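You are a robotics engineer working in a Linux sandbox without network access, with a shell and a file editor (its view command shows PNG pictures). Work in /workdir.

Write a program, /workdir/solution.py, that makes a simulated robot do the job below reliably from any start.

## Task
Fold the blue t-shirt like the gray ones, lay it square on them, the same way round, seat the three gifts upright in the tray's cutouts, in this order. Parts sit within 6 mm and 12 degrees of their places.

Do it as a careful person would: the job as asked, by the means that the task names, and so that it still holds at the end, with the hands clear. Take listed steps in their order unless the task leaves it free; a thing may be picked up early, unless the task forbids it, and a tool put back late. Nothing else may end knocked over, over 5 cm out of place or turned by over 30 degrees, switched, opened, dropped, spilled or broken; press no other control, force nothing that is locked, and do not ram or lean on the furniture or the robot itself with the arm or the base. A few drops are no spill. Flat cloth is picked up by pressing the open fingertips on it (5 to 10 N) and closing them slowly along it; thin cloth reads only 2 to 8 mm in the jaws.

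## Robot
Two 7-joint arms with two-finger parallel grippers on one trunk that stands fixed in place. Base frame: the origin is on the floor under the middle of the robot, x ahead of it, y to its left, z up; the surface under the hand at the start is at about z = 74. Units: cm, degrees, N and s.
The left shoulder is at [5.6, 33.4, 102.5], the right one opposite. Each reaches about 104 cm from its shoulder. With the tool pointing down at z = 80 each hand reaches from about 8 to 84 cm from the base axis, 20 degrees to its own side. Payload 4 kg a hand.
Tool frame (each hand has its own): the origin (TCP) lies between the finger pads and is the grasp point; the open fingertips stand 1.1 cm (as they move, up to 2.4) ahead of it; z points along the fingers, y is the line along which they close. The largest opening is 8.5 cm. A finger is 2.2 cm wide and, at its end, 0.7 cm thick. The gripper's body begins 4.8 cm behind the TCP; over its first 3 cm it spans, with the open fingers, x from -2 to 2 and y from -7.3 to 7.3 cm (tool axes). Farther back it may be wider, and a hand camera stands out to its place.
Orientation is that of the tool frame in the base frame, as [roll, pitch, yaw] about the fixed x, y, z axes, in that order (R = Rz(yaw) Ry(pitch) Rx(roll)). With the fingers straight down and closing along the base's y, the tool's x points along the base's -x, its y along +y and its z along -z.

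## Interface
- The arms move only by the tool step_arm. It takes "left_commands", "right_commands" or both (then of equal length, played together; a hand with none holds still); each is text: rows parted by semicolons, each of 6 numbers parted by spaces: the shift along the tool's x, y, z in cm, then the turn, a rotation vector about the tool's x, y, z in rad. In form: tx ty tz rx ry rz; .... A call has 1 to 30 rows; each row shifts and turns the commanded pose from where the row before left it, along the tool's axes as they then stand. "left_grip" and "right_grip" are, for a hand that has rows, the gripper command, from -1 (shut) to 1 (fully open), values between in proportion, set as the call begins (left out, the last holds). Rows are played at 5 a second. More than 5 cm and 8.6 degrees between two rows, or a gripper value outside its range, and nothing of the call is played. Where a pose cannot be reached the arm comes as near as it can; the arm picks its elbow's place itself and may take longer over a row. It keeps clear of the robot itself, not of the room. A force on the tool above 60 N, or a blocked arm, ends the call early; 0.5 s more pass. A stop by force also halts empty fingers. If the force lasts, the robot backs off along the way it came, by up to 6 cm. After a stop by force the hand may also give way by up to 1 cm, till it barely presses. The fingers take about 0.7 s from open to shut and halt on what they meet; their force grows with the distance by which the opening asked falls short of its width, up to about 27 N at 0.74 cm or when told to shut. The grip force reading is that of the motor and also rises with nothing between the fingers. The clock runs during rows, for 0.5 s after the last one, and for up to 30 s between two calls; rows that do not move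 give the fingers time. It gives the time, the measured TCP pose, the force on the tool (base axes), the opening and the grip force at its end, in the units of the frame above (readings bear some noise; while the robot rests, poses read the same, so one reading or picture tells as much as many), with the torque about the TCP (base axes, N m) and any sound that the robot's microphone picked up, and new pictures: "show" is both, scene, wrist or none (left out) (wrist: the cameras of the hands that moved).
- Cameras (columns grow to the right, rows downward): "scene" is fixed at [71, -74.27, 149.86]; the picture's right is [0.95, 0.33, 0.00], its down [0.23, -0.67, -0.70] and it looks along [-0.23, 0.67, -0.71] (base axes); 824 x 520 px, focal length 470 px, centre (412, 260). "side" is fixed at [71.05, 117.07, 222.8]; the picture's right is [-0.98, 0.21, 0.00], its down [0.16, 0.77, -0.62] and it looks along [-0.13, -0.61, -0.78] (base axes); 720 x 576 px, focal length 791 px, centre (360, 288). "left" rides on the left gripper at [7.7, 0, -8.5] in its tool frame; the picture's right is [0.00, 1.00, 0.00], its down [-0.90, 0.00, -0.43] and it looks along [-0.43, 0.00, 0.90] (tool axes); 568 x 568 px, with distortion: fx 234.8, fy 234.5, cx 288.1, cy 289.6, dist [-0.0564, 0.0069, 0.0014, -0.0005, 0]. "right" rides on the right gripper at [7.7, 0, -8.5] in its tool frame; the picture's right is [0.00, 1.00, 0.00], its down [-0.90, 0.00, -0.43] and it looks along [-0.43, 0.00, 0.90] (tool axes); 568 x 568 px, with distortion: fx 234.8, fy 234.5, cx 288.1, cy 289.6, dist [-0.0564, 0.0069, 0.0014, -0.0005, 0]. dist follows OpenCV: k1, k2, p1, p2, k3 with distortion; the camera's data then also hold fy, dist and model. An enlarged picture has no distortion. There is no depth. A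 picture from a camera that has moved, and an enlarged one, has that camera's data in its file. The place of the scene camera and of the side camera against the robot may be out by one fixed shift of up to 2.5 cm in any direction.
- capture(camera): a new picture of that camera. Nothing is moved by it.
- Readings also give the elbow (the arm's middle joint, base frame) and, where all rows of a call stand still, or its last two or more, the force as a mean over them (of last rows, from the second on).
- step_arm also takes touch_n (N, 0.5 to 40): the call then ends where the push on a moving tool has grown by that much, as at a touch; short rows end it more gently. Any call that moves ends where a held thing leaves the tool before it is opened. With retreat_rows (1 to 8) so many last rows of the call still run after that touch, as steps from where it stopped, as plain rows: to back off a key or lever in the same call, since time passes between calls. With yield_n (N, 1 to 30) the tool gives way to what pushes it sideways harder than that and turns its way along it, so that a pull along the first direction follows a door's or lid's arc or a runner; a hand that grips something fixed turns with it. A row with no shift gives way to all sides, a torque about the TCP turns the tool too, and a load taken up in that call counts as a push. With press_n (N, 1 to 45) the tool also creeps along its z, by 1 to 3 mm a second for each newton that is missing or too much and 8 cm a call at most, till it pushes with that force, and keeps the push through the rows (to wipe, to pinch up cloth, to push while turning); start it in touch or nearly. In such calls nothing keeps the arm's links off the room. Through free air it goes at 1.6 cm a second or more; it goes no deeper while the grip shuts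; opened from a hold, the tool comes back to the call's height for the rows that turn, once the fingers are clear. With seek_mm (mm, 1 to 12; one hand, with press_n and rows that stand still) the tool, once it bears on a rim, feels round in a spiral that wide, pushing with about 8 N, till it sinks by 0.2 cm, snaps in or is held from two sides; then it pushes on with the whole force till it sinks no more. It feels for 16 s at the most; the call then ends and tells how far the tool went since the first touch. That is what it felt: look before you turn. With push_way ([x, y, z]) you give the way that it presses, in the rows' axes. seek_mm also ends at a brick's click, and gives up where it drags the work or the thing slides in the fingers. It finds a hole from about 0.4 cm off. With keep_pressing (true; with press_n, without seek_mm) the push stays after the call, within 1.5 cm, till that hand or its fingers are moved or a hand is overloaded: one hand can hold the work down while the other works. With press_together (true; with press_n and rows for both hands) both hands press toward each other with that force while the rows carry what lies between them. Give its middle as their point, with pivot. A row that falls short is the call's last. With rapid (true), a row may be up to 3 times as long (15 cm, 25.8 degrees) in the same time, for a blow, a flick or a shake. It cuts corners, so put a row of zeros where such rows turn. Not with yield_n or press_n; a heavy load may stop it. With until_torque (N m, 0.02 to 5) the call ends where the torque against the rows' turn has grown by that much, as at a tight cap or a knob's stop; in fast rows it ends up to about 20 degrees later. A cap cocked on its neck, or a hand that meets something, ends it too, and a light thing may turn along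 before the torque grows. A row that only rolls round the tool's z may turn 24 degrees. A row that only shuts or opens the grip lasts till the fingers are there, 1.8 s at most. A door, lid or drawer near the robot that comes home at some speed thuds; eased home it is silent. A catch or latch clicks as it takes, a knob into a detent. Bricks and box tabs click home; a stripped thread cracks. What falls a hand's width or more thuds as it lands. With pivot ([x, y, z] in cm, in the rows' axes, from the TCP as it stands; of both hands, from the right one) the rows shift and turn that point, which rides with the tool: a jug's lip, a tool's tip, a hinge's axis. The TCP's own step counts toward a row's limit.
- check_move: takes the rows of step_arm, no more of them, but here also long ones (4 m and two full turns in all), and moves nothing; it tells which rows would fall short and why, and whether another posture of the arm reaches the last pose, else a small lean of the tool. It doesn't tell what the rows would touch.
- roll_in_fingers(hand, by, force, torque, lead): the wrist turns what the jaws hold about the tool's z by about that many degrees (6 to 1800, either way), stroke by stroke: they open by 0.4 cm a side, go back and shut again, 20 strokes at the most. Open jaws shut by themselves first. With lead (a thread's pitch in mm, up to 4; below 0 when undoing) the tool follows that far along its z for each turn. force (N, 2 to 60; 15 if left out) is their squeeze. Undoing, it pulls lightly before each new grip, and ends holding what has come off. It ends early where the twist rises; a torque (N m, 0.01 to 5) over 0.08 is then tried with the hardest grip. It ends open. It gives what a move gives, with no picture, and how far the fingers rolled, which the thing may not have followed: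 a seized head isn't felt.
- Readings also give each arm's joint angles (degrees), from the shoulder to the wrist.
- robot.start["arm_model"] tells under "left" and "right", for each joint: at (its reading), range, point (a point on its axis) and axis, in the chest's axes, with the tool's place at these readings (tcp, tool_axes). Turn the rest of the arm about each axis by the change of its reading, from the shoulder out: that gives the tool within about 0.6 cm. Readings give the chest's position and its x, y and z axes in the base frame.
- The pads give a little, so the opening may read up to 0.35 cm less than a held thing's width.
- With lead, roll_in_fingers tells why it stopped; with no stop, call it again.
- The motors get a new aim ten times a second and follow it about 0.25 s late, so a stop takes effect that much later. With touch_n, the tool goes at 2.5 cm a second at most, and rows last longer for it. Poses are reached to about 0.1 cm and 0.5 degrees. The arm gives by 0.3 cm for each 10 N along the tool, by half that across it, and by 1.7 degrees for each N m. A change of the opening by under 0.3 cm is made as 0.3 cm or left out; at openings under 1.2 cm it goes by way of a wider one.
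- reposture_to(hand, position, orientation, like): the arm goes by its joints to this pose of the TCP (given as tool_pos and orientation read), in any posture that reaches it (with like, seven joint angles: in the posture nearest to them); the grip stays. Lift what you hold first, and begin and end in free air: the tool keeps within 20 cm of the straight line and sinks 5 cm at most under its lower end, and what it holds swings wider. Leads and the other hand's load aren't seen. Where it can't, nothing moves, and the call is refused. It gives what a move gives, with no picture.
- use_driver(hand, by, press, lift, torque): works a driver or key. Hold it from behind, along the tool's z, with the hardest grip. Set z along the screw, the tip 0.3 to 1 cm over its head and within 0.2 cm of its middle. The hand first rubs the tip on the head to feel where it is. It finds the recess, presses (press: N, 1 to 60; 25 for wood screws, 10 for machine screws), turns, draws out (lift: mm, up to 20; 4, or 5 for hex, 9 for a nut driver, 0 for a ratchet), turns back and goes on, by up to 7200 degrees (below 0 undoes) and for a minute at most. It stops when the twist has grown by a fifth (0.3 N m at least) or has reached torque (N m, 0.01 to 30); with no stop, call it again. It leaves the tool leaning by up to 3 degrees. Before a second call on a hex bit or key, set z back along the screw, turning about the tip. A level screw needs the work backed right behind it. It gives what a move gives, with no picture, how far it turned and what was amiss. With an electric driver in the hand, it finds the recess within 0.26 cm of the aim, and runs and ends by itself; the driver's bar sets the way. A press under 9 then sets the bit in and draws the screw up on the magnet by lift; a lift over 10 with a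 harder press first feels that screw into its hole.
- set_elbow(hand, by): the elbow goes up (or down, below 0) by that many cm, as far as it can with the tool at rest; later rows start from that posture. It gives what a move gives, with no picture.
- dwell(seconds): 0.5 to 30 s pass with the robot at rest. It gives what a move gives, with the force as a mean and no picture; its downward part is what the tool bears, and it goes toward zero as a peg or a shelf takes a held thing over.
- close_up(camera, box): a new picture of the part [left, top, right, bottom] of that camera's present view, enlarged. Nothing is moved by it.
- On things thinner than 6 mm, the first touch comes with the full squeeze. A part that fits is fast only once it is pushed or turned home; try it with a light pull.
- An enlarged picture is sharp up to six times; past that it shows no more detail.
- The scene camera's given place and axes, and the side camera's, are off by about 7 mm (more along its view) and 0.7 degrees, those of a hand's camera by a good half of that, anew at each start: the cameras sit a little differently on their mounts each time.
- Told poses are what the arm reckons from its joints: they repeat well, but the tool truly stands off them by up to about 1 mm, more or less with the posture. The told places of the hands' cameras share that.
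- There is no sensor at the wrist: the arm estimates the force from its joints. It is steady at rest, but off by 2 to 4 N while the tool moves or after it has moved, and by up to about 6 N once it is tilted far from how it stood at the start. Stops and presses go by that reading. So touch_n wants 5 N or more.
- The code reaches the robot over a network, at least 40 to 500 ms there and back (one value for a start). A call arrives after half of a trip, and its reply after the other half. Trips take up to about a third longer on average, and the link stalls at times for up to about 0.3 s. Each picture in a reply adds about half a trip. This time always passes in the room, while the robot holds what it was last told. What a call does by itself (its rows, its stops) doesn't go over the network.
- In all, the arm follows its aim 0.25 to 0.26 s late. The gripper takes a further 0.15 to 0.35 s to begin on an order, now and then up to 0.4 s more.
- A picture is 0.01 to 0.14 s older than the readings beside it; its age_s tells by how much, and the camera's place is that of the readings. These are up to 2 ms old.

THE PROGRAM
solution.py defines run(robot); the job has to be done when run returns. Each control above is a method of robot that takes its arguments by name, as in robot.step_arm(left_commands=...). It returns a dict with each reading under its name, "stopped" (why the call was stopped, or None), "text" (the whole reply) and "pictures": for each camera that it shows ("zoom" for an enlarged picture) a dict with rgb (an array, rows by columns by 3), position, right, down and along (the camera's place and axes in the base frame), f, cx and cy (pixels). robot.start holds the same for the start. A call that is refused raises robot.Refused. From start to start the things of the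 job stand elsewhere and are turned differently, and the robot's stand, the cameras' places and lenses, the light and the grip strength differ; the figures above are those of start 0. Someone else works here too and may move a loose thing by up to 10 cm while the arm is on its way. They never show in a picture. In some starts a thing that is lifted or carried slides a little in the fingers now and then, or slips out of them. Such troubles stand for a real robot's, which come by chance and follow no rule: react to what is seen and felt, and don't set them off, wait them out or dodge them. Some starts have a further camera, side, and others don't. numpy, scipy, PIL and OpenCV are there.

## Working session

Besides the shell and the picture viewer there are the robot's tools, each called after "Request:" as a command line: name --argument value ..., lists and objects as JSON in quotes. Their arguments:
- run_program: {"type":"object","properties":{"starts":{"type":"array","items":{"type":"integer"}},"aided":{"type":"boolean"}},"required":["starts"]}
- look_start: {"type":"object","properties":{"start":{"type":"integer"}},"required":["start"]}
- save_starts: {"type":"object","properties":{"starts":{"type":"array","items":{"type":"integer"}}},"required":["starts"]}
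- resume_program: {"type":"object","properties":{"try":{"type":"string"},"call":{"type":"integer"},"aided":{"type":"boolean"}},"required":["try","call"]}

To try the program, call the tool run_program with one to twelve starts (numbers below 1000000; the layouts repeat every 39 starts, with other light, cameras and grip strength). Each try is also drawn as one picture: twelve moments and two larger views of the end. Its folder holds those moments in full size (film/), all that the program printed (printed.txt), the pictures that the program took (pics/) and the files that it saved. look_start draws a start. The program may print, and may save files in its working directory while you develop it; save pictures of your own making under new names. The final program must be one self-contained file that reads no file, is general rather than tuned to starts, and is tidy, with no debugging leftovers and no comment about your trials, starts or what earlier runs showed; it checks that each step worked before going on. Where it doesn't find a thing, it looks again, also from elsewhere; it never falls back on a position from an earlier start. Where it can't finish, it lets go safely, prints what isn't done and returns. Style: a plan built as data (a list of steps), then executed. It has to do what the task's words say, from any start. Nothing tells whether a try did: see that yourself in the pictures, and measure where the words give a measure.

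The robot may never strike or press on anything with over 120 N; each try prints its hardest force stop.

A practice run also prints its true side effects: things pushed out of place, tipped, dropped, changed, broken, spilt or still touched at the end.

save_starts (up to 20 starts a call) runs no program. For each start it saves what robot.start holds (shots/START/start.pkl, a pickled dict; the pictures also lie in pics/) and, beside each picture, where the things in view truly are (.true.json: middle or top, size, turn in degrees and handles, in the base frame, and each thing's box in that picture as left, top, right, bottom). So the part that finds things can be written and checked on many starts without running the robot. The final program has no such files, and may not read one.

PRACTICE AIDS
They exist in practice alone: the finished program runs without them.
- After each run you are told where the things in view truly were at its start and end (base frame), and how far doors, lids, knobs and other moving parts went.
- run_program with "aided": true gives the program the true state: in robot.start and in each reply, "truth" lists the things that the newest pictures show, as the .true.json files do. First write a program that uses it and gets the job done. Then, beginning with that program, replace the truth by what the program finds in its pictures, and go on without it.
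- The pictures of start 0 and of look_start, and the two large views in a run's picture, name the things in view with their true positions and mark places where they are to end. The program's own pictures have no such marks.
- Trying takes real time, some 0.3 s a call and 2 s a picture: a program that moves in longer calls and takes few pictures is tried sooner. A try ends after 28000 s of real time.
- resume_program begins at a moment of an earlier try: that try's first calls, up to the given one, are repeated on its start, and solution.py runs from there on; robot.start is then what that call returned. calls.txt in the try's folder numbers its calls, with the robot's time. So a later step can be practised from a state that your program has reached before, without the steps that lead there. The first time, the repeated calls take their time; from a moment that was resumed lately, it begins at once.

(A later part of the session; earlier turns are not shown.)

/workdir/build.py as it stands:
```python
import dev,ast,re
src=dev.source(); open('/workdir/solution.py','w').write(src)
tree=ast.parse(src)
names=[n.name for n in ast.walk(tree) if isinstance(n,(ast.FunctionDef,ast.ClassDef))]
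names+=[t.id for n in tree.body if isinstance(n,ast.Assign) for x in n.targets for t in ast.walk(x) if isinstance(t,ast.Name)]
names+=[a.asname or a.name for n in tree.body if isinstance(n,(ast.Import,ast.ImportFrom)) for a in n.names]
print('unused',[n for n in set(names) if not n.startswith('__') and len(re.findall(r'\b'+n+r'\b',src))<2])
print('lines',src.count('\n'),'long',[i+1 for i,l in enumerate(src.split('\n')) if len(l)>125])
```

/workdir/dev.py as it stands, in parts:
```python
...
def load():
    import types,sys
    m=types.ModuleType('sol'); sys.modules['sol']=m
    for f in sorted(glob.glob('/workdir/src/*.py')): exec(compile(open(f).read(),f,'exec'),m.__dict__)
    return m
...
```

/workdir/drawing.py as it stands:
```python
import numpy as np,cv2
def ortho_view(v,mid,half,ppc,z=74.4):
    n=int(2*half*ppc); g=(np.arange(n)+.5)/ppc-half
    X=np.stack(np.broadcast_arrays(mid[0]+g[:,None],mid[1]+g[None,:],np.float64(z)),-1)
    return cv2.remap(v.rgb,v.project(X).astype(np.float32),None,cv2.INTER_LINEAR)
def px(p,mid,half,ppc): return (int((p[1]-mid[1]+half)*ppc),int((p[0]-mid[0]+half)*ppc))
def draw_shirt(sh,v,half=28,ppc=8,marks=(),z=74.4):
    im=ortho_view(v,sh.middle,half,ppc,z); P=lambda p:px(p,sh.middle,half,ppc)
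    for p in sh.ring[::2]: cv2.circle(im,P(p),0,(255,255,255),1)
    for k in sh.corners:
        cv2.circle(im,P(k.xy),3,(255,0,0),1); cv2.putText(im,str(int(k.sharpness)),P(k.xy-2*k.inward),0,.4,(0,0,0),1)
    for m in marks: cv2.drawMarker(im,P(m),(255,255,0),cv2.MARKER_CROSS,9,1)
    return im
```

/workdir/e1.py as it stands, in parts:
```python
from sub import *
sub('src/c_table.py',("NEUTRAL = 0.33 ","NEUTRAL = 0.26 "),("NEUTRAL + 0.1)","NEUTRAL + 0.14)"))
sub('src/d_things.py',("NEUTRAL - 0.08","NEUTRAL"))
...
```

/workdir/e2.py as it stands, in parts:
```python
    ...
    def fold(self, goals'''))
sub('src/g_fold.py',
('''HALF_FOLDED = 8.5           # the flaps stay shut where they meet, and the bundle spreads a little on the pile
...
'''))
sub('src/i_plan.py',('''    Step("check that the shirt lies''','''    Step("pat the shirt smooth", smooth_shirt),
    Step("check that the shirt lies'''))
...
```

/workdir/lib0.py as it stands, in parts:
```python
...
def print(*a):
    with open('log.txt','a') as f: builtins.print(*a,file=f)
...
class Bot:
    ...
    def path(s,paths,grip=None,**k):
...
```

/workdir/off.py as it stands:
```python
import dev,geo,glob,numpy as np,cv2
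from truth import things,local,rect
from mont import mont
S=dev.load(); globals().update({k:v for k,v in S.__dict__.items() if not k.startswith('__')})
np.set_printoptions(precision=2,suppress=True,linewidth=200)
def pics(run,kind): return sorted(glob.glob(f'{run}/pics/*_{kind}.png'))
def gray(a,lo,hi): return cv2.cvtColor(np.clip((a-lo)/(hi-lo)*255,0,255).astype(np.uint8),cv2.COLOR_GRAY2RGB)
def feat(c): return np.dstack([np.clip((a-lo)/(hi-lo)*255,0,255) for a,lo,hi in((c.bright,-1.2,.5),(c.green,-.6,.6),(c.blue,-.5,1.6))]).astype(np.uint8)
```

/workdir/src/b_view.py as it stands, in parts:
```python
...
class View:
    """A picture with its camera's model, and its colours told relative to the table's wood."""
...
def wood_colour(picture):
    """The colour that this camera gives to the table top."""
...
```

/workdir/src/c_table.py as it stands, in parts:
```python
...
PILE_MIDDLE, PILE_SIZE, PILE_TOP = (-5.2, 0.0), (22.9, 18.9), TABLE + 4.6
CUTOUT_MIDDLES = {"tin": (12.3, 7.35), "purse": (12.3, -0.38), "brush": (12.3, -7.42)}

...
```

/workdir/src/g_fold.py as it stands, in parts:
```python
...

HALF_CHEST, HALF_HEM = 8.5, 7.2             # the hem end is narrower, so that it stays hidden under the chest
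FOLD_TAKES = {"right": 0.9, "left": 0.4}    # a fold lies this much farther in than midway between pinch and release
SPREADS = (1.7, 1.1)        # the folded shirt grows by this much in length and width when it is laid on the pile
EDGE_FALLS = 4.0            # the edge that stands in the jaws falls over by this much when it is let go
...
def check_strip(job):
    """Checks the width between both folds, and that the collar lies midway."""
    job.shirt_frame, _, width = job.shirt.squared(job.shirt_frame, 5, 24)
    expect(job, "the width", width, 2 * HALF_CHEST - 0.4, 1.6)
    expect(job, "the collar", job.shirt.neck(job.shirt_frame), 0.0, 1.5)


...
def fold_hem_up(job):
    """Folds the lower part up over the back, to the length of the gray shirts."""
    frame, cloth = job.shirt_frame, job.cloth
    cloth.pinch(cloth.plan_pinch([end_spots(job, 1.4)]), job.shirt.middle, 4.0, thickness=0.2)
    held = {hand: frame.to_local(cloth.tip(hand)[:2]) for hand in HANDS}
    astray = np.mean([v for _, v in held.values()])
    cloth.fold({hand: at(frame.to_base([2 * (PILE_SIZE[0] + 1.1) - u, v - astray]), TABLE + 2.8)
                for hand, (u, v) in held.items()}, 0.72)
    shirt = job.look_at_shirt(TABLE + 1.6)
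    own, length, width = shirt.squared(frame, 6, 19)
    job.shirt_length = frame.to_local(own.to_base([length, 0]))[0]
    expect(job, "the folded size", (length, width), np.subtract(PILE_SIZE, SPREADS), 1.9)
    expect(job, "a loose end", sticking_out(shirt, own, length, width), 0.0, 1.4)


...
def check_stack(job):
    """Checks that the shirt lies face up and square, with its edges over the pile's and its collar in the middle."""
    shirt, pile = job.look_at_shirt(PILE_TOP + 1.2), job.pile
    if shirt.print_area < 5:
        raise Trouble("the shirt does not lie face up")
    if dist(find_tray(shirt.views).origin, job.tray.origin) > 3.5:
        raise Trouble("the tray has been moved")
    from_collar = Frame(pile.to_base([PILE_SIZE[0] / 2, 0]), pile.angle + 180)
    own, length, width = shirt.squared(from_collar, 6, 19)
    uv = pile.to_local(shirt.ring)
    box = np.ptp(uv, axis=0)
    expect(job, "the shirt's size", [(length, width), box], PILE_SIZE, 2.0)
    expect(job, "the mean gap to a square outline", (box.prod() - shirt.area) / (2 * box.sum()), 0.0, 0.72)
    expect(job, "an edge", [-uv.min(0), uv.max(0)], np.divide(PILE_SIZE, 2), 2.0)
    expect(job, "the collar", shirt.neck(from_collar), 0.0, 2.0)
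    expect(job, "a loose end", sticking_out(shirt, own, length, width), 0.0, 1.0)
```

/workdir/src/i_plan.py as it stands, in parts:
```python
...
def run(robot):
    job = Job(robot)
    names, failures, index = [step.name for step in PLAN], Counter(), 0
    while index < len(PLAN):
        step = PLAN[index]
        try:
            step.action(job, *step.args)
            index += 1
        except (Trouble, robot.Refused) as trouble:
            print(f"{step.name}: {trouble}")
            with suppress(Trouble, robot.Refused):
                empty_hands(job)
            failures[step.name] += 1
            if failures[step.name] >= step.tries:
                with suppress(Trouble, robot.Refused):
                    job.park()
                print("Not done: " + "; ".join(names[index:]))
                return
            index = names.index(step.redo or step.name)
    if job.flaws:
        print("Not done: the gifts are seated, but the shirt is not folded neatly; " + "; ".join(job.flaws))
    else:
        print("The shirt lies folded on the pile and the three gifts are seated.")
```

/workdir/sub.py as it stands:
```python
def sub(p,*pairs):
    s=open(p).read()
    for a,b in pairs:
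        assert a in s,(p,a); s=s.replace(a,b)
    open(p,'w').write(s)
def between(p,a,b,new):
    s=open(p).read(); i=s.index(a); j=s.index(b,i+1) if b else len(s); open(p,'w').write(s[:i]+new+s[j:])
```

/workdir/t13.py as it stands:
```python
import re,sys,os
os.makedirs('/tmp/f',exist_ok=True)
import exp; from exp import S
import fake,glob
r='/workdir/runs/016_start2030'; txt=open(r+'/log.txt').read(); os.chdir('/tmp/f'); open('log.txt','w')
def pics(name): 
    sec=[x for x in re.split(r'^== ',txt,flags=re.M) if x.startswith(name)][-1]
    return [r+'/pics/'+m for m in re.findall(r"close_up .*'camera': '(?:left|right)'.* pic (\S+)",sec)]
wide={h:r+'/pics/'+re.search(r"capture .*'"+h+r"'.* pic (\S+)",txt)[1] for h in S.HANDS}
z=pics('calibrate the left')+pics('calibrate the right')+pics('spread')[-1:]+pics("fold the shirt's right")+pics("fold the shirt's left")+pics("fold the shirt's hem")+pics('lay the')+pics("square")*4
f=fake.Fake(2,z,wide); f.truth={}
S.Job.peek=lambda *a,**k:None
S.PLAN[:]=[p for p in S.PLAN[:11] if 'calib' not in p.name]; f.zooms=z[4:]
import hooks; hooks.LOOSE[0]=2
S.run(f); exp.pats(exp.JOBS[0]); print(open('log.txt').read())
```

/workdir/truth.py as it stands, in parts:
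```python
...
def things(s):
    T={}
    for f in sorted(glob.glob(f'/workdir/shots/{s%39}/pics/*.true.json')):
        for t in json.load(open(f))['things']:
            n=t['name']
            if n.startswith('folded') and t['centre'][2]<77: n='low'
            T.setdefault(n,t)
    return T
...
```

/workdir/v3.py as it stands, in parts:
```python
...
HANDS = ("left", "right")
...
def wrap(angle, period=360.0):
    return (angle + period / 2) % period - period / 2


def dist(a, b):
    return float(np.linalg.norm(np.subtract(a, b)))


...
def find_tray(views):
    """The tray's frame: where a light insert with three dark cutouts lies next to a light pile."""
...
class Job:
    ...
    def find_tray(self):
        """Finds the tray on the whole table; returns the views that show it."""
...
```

```bash
cd /workdir; cat > /tmp/p3.py <<'EOF'
import sys; sys.path.insert(0,'/workdir')
from sub import sub
sub('src/g_fold.py',
("HALF_CHEST, HALF_HEM = 8.5, 7.2 ","HALF_CHEST, HALF_HEM = 8.7, 7.3 "),
("SPREADS = (1.7, 1.1)        #","GROWTH = (2.0, 1.4)         #"),
("np.subtract(PILE_SIZE, SPREADS)","np.subtract(PILE_SIZE, GROWTH)"),
("width, 2 * HALF_CHEST - 0.4, 1.6)","width, 2 * HALF_CHEST - 0.6, 1.3)"),
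("np.divide(PILE_SIZE, 2), 2.0)","np.divide(PILE_SIZE, 2), 1.5)"))
sub('src/c_table.py',
('{"tin": (12.3, 7.35), "purse": (12.3, -0.38), "brush": (12.3, -7.42)}','{"tin": (12.3, 7.25), "purse": (12.3, -0.5), "brush": (12.3, -7.75)}'))
EOF
python3 /tmp/p3.py; python3 build.py; cat src/a_core.py | sed -n 26,305p
```

```text
unused []
lines 1764 long []
CAMERA_AXES = np.array([[0, 1, 0], [-0.902, 0, -0.432], [-0.432, 0, 0.902]]).T  # right, down, along
FINGER_SLOPE = 0.075        # a hand camera sees its own fingers only farther down than this


class Trouble(Exception):
    """A step did not work out."""


class OutOfReach(Trouble):
    """The arms cannot take the poses that were wanted."""


class NotInView(Trouble):
    """A picture does not show what was looked for."""


# ---------------------------------------------------------------- geometry

def unit(v):
    return np.asarray(v, float) / np.linalg.norm(v)


def way(angle):
    return np.array([math.cos(math.radians(angle)), math.sin(math.radians(angle))])


def bearing(v):
    return math.degrees(math.atan2(v[1], v[0]))


def wrap(angle, period=360.0):
    return (angle + period / 2) % period - period / 2


def dist(a, b):
    return float(np.linalg.norm(np.subtract(a, b)))


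def at(xy, z):
    return np.array([xy[0], xy[1], z], float)


@dataclass
class Frame:
    """A place and heading on the table: u runs along the heading, v to its left."""
    origin: np.ndarray
    angle: float

    def to_base(self, uv):
        return self.origin + np.asarray(uv, float) @ np.array([way(self.angle), way(self.angle + 90)])

    def to_local(self, xy):
        return (np.asarray(xy, float) - self.origin) @ np.array([way(self.angle), way(self.angle + 90)]).T


# ---------------------------------------------------------------- tool poses

UPRIGHT = np.zeros(2)
MOST_YAW = 125.0            # the wrist turns this far from the arm's own heading
ARM_RADII = np.array([9.5] * 6 + [6.3, 6.0, 6.0, 5.5, 5.0, 4.0])


def lean_turn(lean):
    return Rotation.from_rotvec(np.radians([lean[1], -lean[0], 0.0])).as_matrix()


class Pose:
    """A tool pose: fingers down with the camera on the side `yaw`, then leant to point along `lean` (degrees)."""

    def __init__(self, p, yaw=0.0, lean=UPRIGHT, ahead=0.0):
        self.yaw, self.lean = float(yaw), np.asarray(lean, float)
        (c, s) = way(yaw)
        self.R = lean_turn(lean) @ np.array([[c, s, 0.0], [s, -c, 0.0], [0.0, 0.0, -1.0]])
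        self.p = np.asarray(p, float) - ahead * self.R[:, 2]

    @classmethod
    def from_axes(cls, hand, p, axes):
        lean = math.degrees(math.acos(np.clip(-axes[2, 2], -1, 1))) * way(bearing(axes[:, 2]))
        heading = outward(hand, p)
        return cls(p, heading + wrap(bearing(lean_turn(lean).T @ axes[:, 0]) - heading), lean)

    def point(self, ahead):
        return self.p + ahead * self.R[:, 2]

    def shifted(self, by):
        return Pose(self.p + np.asarray(by, float), self.yaw, self.lean)

    def raised(self, by):
        return self.shifted([0, 0, by])

    def towards(self, other, share):
        return Pose(*(a + share * (b - a) for a, b in ((self.p, other.p), (self.yaw, other.yaw), (self.lean, other.lean))))

    def angle_to(self, other):
        return math.hypot(other.yaw - self.yaw, dist(other.lean, self.lean))


def outward(hand, point):
    return bearing(np.subtract(point[:2], SHOULDER[hand][:2]))


def allowed_yaw(hand, point, yaw):
    heading = outward(hand, point)
    return float(np.clip(yaw, heading - MOST_YAW, heading + MOST_YAW))


def tips_ahead(opening):
    """How far the fingertips stand ahead of the TCP at this opening."""
    return math.sqrt(5.7 ** 2 - (opening / 2 - 0.55) ** 2) - 3.27


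def arm_at(hand, pose):
    """Centres of balls that hold the arm and its camera, elbow up; and whether it takes the pose with a margin."""
    along, camera = pose.R[:, 2], pose.p + pose.R @ CAMERA_PLACE
    wrist = pose.point(-WRIST_TO_TCP)
    reach = wrist - SHOULDER[hand]
    span = np.linalg.norm(reach)
    drop = math.acos(np.clip((span ** 2 + FOREARM ** 2 - UPPER_ARM ** 2) / (2 * span * FOREARM), -1, 1))
    slope = math.asin(reach[2] / span) - drop
    forearm = at(unit(reach[:2]) * math.cos(slope), math.sin(slope))
    elbow = wrist - FOREARM * forearm
    balls = np.vstack([np.linspace(SHOULDER[hand], elbow, 5)[2:], np.linspace(elbow, wrist, 5)[1:-1],
                       np.linspace(wrist, pose.point(-6), 5), camera])
    return balls, 27.0 < span < 70.5 and forearm @ along > math.cos(math.radians(106)) and camera[2] > TABLE + 8


def within_reach(hand, pose):
    return arm_at(hand, pose)[1]


def cheapest(offers):
    """From each hand's (cost, pose) offers, the poses within reach that cost least with the arms kept apart."""
    def usable(hand):
        for cost, pose in sorted(offers[hand], key=lambda offer: offer[0]):
            balls, reached = arm_at(hand, pose)
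            if reached or len(offers[hand]) == 1:
                yield cost, pose, balls

    for count in (1, 70):
        entries = [list(islice(usable(hand), count)) for hand in HANDS]
        if not all(entries):
            raise OutOfReach("a place is out of reach")
        costs, poses, balls = ([[entry[k] for entry in own] for own in entries] for k in range(3))
        gaps = np.linalg.norm(np.array(balls[0])[:, None, :, None] - np.array(balls[1])[None, :, None, :], axis=-1)
        overlap = np.maximum(ARM_RADII[:, None] + ARM_RADII - gaps, 0).max((2, 3))
        if not overlap.any():
            break
    total = np.add.outer(*costs) + 15 * overlap
    best = np.unravel_index(total.argmin(), total.shape)
    return {hand: own[k] for hand, own, k in zip(HANDS, poses, best)}, float(total.min())


def leaning_offers(hand, point, yaw, wish=UPRIGHT, before=UPRIGHT, ahead=0.0):
    """Poses at a point in all kinds of lean, priced by how far that is from the wish and from the one before."""
    leans = [wish, before] + [size * way(outward(hand, point)) for size in range(0, 70, 3)]
    leans += [size * way(angle) for size in range(10, 51, 10) for angle in range(0, 360, 30)]
    yaw = allowed_yaw(hand, point, yaw)
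    return [(dist(lean, wish) + 0.5 * dist(lean, before), Pose(point, yaw, lean, ahead)) for lean in leans]


# ---------------------------------------------------------------- the robot

class Arms:
    """Moves the hands along poses of the base frame and keeps the newest readings."""

    def __init__(self, robot):
        self.robot = robot
        self.reading = robot.start
        self.aim = {hand: self.pose(hand) for hand in HANDS}

    def pose(self, hand):
        axes = Rotation.from_euler("xyz", self.reading[hand + "_orientation"], degrees=True).as_matrix()
        return Pose.from_axes(hand, self.reading[hand + "_tool_pos"], axes)

    def width(self, hand):
        return self.reading[hand + "_gripper_width"]

    def force(self, hand):
        return np.array(self.reading[hand + "_force"], float)

    def _rows(self, hand, poses):
        rows, before = [], self.aim[hand]
        for pose in poses:
            twist = Rotation.from_matrix(before.R.T @ pose.R).as_rotvec()
            rows.append(" ".join(f"{x:.5f}" for x in (*before.R.T @ (pose.p - before.p), *twist)))
            before = pose
        return "; ".join(rows)

    def play(self, tracks, openings=None, **options):
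        """Plays one pose a row for each hand; returns why it ended early, or None."""
        count, stopped = max(len(track) for track in tracks.values()), None
        for first in range(0, count, 30):
            call = dict(options)
            for hand, track in tracks.items():
                poses = (track + track[-1:] * count)[first:min(first + 30, count)]
                call[hand + "_commands"] = self._rows(hand, poses)
                self.aim[hand] = poses[-1]
                if openings and hand in openings:
                    call[hand + "_grip"] = float(np.clip(2 * openings[hand] / FULL_OPENING - 1, -1, 1))
            self.reading = self.robot.step_arm(**call)
            stopped = self.reading["stopped"] or ("out of reach" in self.reading["text"] and "fell short") or None
            if stopped:
                break
        self.aim.update({hand: self.pose(hand) for hand in tracks})
        return stopped

    def move(self, routes, openings=None, step=4.5, **options):
        """Takes each hand along its route, a pose or a list of poses, keeping the hands in time."""
        routes = {hand: [route] if isinstance(route, Pose) else route for hand, route in routes.items()}
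        tracks = {hand: [] for hand in routes}
        before = {hand: self.aim[hand] for hand in routes}
        for leg in range(max(len(route) for route in routes.values())):
            goal = {hand: route[min(leg, len(route) - 1)] for hand, route in routes.items()}
            rows = max(max(dist(before[hand].p, goal[hand].p) / step, before[hand].angle_to(goal[hand]) / 7.5)
                       for hand in routes)
            rows = max(1, math.ceil(rows))
            for hand in routes:
                tracks[hand] += [before[hand].towards(goal[hand], (k + 1) / rows) for k in range(rows)]
            before = goal
        return self.play(tracks, openings, **options)

    def routes(self, paths, ahead=0.0, keep_lean=False):
        """Poses for paths[hand], a list of (point, yaw), leant as far as the reach and the other arm demand."""
        before = dict(self.aim)
        wish = {hand: before[hand].lean if keep_lean else UPRIGHT for hand in paths}
        routes = {hand: [] for hand in paths}
        for legs in zip(*paths.values()):
            goals = dict(zip(paths, legs))
            starts = {hand: (before[hand].point(ahead), before[hand].yaw) for hand in paths}
            pieces = max(1, *(math.ceil(dist(starts[hand][0], goals[hand][0]) / 14) for hand in paths))
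            for share in np.arange(1, pieces + 1) / pieces:
                offers = {hand: [(0.0, before[hand])] for hand in HANDS}
                for hand in paths:
                    point, yaw = (a + share * (b - a) for a, b in zip(starts[hand], goals[hand]))
                    offers[hand] = leaning_offers(hand, point, yaw, wish[hand], before[hand].lean, ahead)
                before = cheapest(offers)[0]
                for hand in paths:
                    routes[hand].append(before[hand])
        return routes

    def go(self, routes, openings=None, **options):
        """A move through free air that has to arrive."""
        stopped = self.move(routes, openings, **options)
        if stopped == "fell short":
            stopped = self.move({hand: route if isinstance(route, Pose) else route[-1]
                                 for hand, route in routes.items()}, openings, **options)
        if stopped:
            raise Trouble(f"a move ended early: {stopped}")

    def settle(self, hand, route, opening=None):
        """Follows the route, comes to rest, and takes out what the readings show to be amiss."""
        self.go({hand: route + route[-1:] * 2}, opening and {hand: opening}, step=3.0)
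        self.go({hand: route[-1]})

    def grip(self, openings, rows=4, **options):
        """Sets the openings while the hands hold their place."""
        tracks = {hand: [self.aim[hand].raised(0.02 * (k % 2)) for k in range(rows)] for hand in openings}
        return self.play(tracks, openings, **options)

    def reposture(self, hand, pose):
        """Goes to a pose by the joints, into the posture with the elbow up and a little outward."""
        angles = Rotation.from_matrix(pose.R).as_euler("xyz", degrees=True)
        side = SIDE[hand]
        try:
            self.reading = self.robot.reposture_to(hand=hand, position=pose.p.tolist(), orientation=angles.tolist(),
                                                   like=[-12 * side, 22, -25 * side, 75, 8 * side, 88, 0])
        except self.robot.Refused:
            self.go({hand: pose})
        self.aim[hand] = self.pose(hand)

    def twisted(self, hand):
        """Whether the shoulder has wound itself out of that posture."""
        _, lift, twist = self.reading[hand + "_joint angles"][:3]
        return lift < 0 or not -75 < twist * SIDE[hand] < 35

    def picture(self, camera):
        return self.robot.capture(camera=camera)["pictures"][camera]

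    def close_up(self, camera, box):
        return self.robot.close_up(camera=camera, box=[int(x) for x in box])["pictures"]["zoom"]
```

```bash
cd /workdir; sed -n 36,151p src/b_view.py; cat > t21.py <<'EOF'
import sys
from ev import *
from multiprocessing import Pool
def one(r):
    T=things(int(r.split('start')[1])%39)['gift tray']
    ps={h:geo.load([x for x in sorted(glob.glob(r+f'/pics/*_{h}.png')) if not os.path.basename(x).startswith('000')][0]) for h in HANDS}
    vs=[View(p,wood_colour(p)) for p in ps.values()]
    try: t=find_tray(vs); return (round(dist(t.origin,T['centre'][:2]),1),round(wrap(t.angle-T['yaw']-90)))
    except Trouble as e: return r
with Pool(4) as P: print(P.map(one,sorted(glob.glob('runs/01[6-9]*')+glob.glob('runs/02*'))))
EOF
python3 t21.py
```

```text
class Chart:
    """The views' colours drawn onto a level plane; each cell comes from the camera most nearly above it."""

    def __init__(self, views, z, low, high, cells_per_cm):
        self.low, self.scale = np.asarray(low, float), cells_per_cm
        shape = np.round((np.asarray(high) - self.low) * cells_per_cm).astype(int)
        self.xy = self.low + np.stack(np.indices(shape), -1) / cells_per_cm
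        points = np.concatenate([self.xy, np.full((*shape, 1), z)], -1)
        layers, nearest = np.zeros((3, *shape), np.float32), np.full(shape, np.inf)
        for view in views:
            pixels = view.project(points)
            off = np.linalg.norm(self.xy - view.position[:2], axis=-1)
            better = view.clear(pixels) & (off < nearest)
            nearest[better] = off[better]
            for layer, source in zip(layers, (view.blue, view.green, view.bright)):
                layer[better] = cv2.remap(source, pixels.astype(np.float32), None, cv2.INTER_LINEAR)[better]
        self.blue, self.green, self.bright = layers
        self.seen = np.isfinite(nearest)

    def around(self, reach):
        """The offsets of the cells in a square pattern that reaches that far from its middle."""
        count = int(reach * self.scale)
        return (np.stack(np.indices((2 * count + 1,) * 2), -1) - count) / self.scale

    def disc(self, diameter):
        size = int(diameter * self.scale) | 1
        return cv2.getStructuringElement(cv2.MORPH_ELLIPSE, (size, size))

    def opened(self, mask, diameter):
        return cv2.morphologyEx(mask.astype(np.uint8), cv2.MORPH_OPEN, self.disc(diameter)) > 0

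    def closed(self, mask, diameter):
        return cv2.morphologyEx(mask.astype(np.uint8), cv2.MORPH_CLOSE, self.disc(diameter)) > 0

    def area(self, mask):
        return mask.sum() / self.scale ** 2

    def patches(self, mask, least):
        """The mask's connected patches of at least that area, largest first."""
        count, labels, stats, _ = cv2.connectedComponentsWithStats((mask & self.seen).astype(np.uint8), connectivity=4)
        order = sorted(range(1, count), key=lambda k: -stats[k, cv2.CC_STAT_AREA])
        return [labels == k for k in order if stats[k, cv2.CC_STAT_AREA] >= least * self.scale ** 2]

    def sample(self, layer, xy):
        cells = (np.asarray(xy, float) - self.low) * self.scale
        return ndimage.map_coordinates(layer.astype(np.float32), np.moveaxis(cells, -1, 0), order=1, mode="nearest")

    def filled(self, polygon):
        mask = np.zeros(self.seen.shape, np.uint8)
        cv2.fillPoly(mask, [np.round((polygon - self.low) * self.scale)[:, ::-1].astype(np.int32)], 1)
        return mask > 0

    def outline(self, mask, spacing=0.25):
        """The patch's outer edge, anticlockwise, in even steps."""
        contours, _ = cv2.findContours(mask.astype(np.uint8), cv2.RETR_EXTERNAL, cv2.CHAIN_APPROX_NONE)
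        ring = self.low + max(contours, key=len)[:, 0, ::-1] / self.scale
        ring = ndimage.gaussian_filter1d(ring, 1.2, axis=0, mode="wrap")
        if cv2.contourArea(ring.astype(np.float32), oriented=True) < 0:
            ring = ring[::-1]
        return along_ring(ring, spacing)


def along_ring(ring, spacing):
    ring = np.vstack([ring, ring[:1]])
    run = np.concatenate([[0], np.cumsum(np.linalg.norm(np.diff(ring, axis=0), axis=1))])
    marks = np.arange(0, run[-1], spacing)
    return np.stack([np.interp(marks, run, ring[:, k]) for k in range(ring.shape[1])], -1)


def rectangle(length, width):
    return np.array([[1, 1], [-1, 1], [-1, -1], [1, -1]]) * np.array([length, width]) / 2


def tight_box(points):
    """The smallest rectangle round the points: its frame (heading along the longer side), length and width."""
    middle, (a, b), angle = cv2.minAreaRect(np.asarray(points, np.float32))
    return Frame(np.array(middle), angle if a >= b else angle + 90), max(a, b), min(a, b)


def wood_colour(picture):
    """The colour that this camera gives to the table top."""
    view = View(picture, np.ones(3))
    x, y = np.meshgrid(np.arange(34.0, 70.0), np.arange(-25.0, 25.0) + view.position[1])
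    points = np.stack([x, y, np.full(x.shape, TABLE)], -1).reshape(-1, 3)
    pixels = view.project(points)
    pixels = np.round(pixels[view.clear(pixels)]).astype(int)
    colours = view.rgb[pixels[:, 1], pixels[:, 0]] + 1.0
    warmth = colours[:, 0] - colours[:, 2]
    return np.median(colours[warmth > np.percentile(warmth, 50)], axis=0)


class Eyes:
    """Takes pictures with the hand cameras."""

    def __init__(self, arms):
        self.arms = arms
        self.wood = {}
        self.shift = {hand: np.zeros(3) for hand in HANDS}      # each camera's error, in its own axes

    def view(self, hand, picture=None):
        picture = picture or self.arms.picture(hand)
        if hand not in self.wood:
            self.wood[hand] = wood_colour(picture)
        return View(picture, self.wood[hand], self.shift[hand])

    def zoom(self, hand, points):
        """An enlarged picture of the part of the hand's view that holds these points."""
        told, tool = self.arms.robot.start["pictures"][hand], self.arms.pose(hand)
        seen = ((np.asarray(points, float) - tool.p) @ tool.R - CAMERA_PLACE) @ CAMERA_AXES
        pixels = np.array([told["cx"], told["cy"]]) + told["f"] * seen[:, :2] / np.maximum(seen[:, 2:], 1.0)
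        size = np.array(told["rgb"].shape[1::-1])
        low, high = np.clip(pixels.min(0), 0, size - 100), np.clip(pixels.max(0), 100, size)
        return self.view(hand, self.arms.close_up(hand, [*low, *np.maximum(high, low + 60)]))

    def zoom_on(self, hand, xy, radius):
        return self.zoom(hand, [at(np.add(xy, corner), TABLE + 1) for corner in rectangle(2 * radius, 2 * radius)])
[(0.7, 0), (0.3, 0), (0.8, 0), (0.7, 0), (0.4, 2), (0.1, 0), (0.4, 0), (0.5, 0), (0.4, 1), (0.7, -2), (1.1, 0), (1.0, 2), (0.9, 0), (1.1, 1), (0.3, -1), (0.5, -1), (0.3, 0), (0.3, 1), (0.5, 0), (0.3, 1), (0.5, 0), (0.4, -1), (1.1, 2), (0.5, -1), (0.7, 1), (0.3, 0), (0.4, 0), (0.4, 1), (0.9, -1), (0.5, -1), (0.7, -1), (0.6, 2), (0.2, 1), (0.5, 0), (0.9, 0), (0.2, 0), (0.4, -2), (0.5, 1), (0.6, -1), (0.3, 1), (0.5, -1), (0.2, -1)]
```

```bash
cd /workdir; cat > /tmp/p4.py <<'EOF'
import sys; sys.path.insert(0,'/workdir')
from sub import sub
sub('src/i_plan.py',
("""        except (Trouble, robot.Refused) as trouble:
""","""        except Exception as trouble:        # a refused call or a picture that makes no sense also fails the step
"""))
EOF
python3 /tmp/p4.py; python3 build.py; cp solution.py v4.py; timeout 500 python3 t13.py 2>&1 | cut -c1-150 | grep -v "^LOOK" | head -30; tail -32 solution.py
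```

```text
unused []
lines 1764 long []
The shirt lies folded on the pile and the three gifts are seated.
== look over the table
work Frame(origin=array([28.,  5.]), angle=0) tray Frame(origin=array([ 51. , -36.5]), angle=-9)
== spread the shirt out face down
== fold the shirt's right side in
EXPECT the right fold off 0.0..1.8 allowed 2.0
EXPECT the right fold's lower end off -1.7..-1.2 allowed 3.0
== fold the shirt's left side in
EXPECT the left fold off -0.6..0.4 allowed 2.0
EXPECT the left fold's lower end off -1.3..0.6 allowed 3.0
== check the shirt's width
EXPECT the width off [-0.1] allowed 1.3
EXPECT the collar off [-0.7] allowed 1.5
== fold the shirt's hem up
EXPECT the folded size off [0.9, -1.1] allowed 1.9
EXPECT a loose end off [0.5] allowed 1.4
== lay the shirt on the pile
== pat the shirt smooth
== check that the shirt lies square
EXPECT the shirt's size off [-1.0, -1.7, -0.8, -1.2] allowed 2.0
EXPECT the mean gap to a square outline off [0.5] allowed 0.72
EXPECT an edge off [1.1, -1.0, -1.9, -0.2] allowed 1.5
EXPECT the collar off [0.1] allowed 2.0
EXPECT a loose end off [0.6] allowed 1.0
The shirt lies folded on the pile and the three gifts are seated.
== pat middle
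== pat chest

    arms = job.arms
    for hand in HANDS:
        if arms.width(hand) > 2.0 and arms.reading[hand + "_gripper_force"] > 8:
            start = arms.aim[hand]
            arms.move({hand: start.raised(TABLE + 0.5 - start.point(PINCH_AHEAD)[2])}, step=0.4, touch_n=6)
            let_go(job, hand, arms.width(hand))
    put_shirt_down(job)


def run(robot):
    job = Job(robot)
    names, failures, index = [step.name for step in PLAN], Counter(), 0
    while index < len(PLAN):
        step = PLAN[index]
        try:
            step.action(job, *step.args)
            index += 1
        except Exception as trouble:        # a refused call or a picture that makes no sense also fails the step
            print(f"{step.name}: {trouble}")
            with suppress(Trouble, robot.Refused):
                empty_hands(job)
            failures[step.name] += 1
            if failures[step.name] >= step.tries:
                with suppress(Trouble, robot.Refused):
                    job.park()
                print("Not done: " + "; ".join(names[index:]))
                return
            index = names.index(step.redo or step.name)
    if job.flaws:
        print("Not done: the gifts are seated, but the shirt is not folded neatly; " + "; ".join(job.flaws))
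    else:
        print("The shirt lies folded on the pile and the three gifts are seated.")
```

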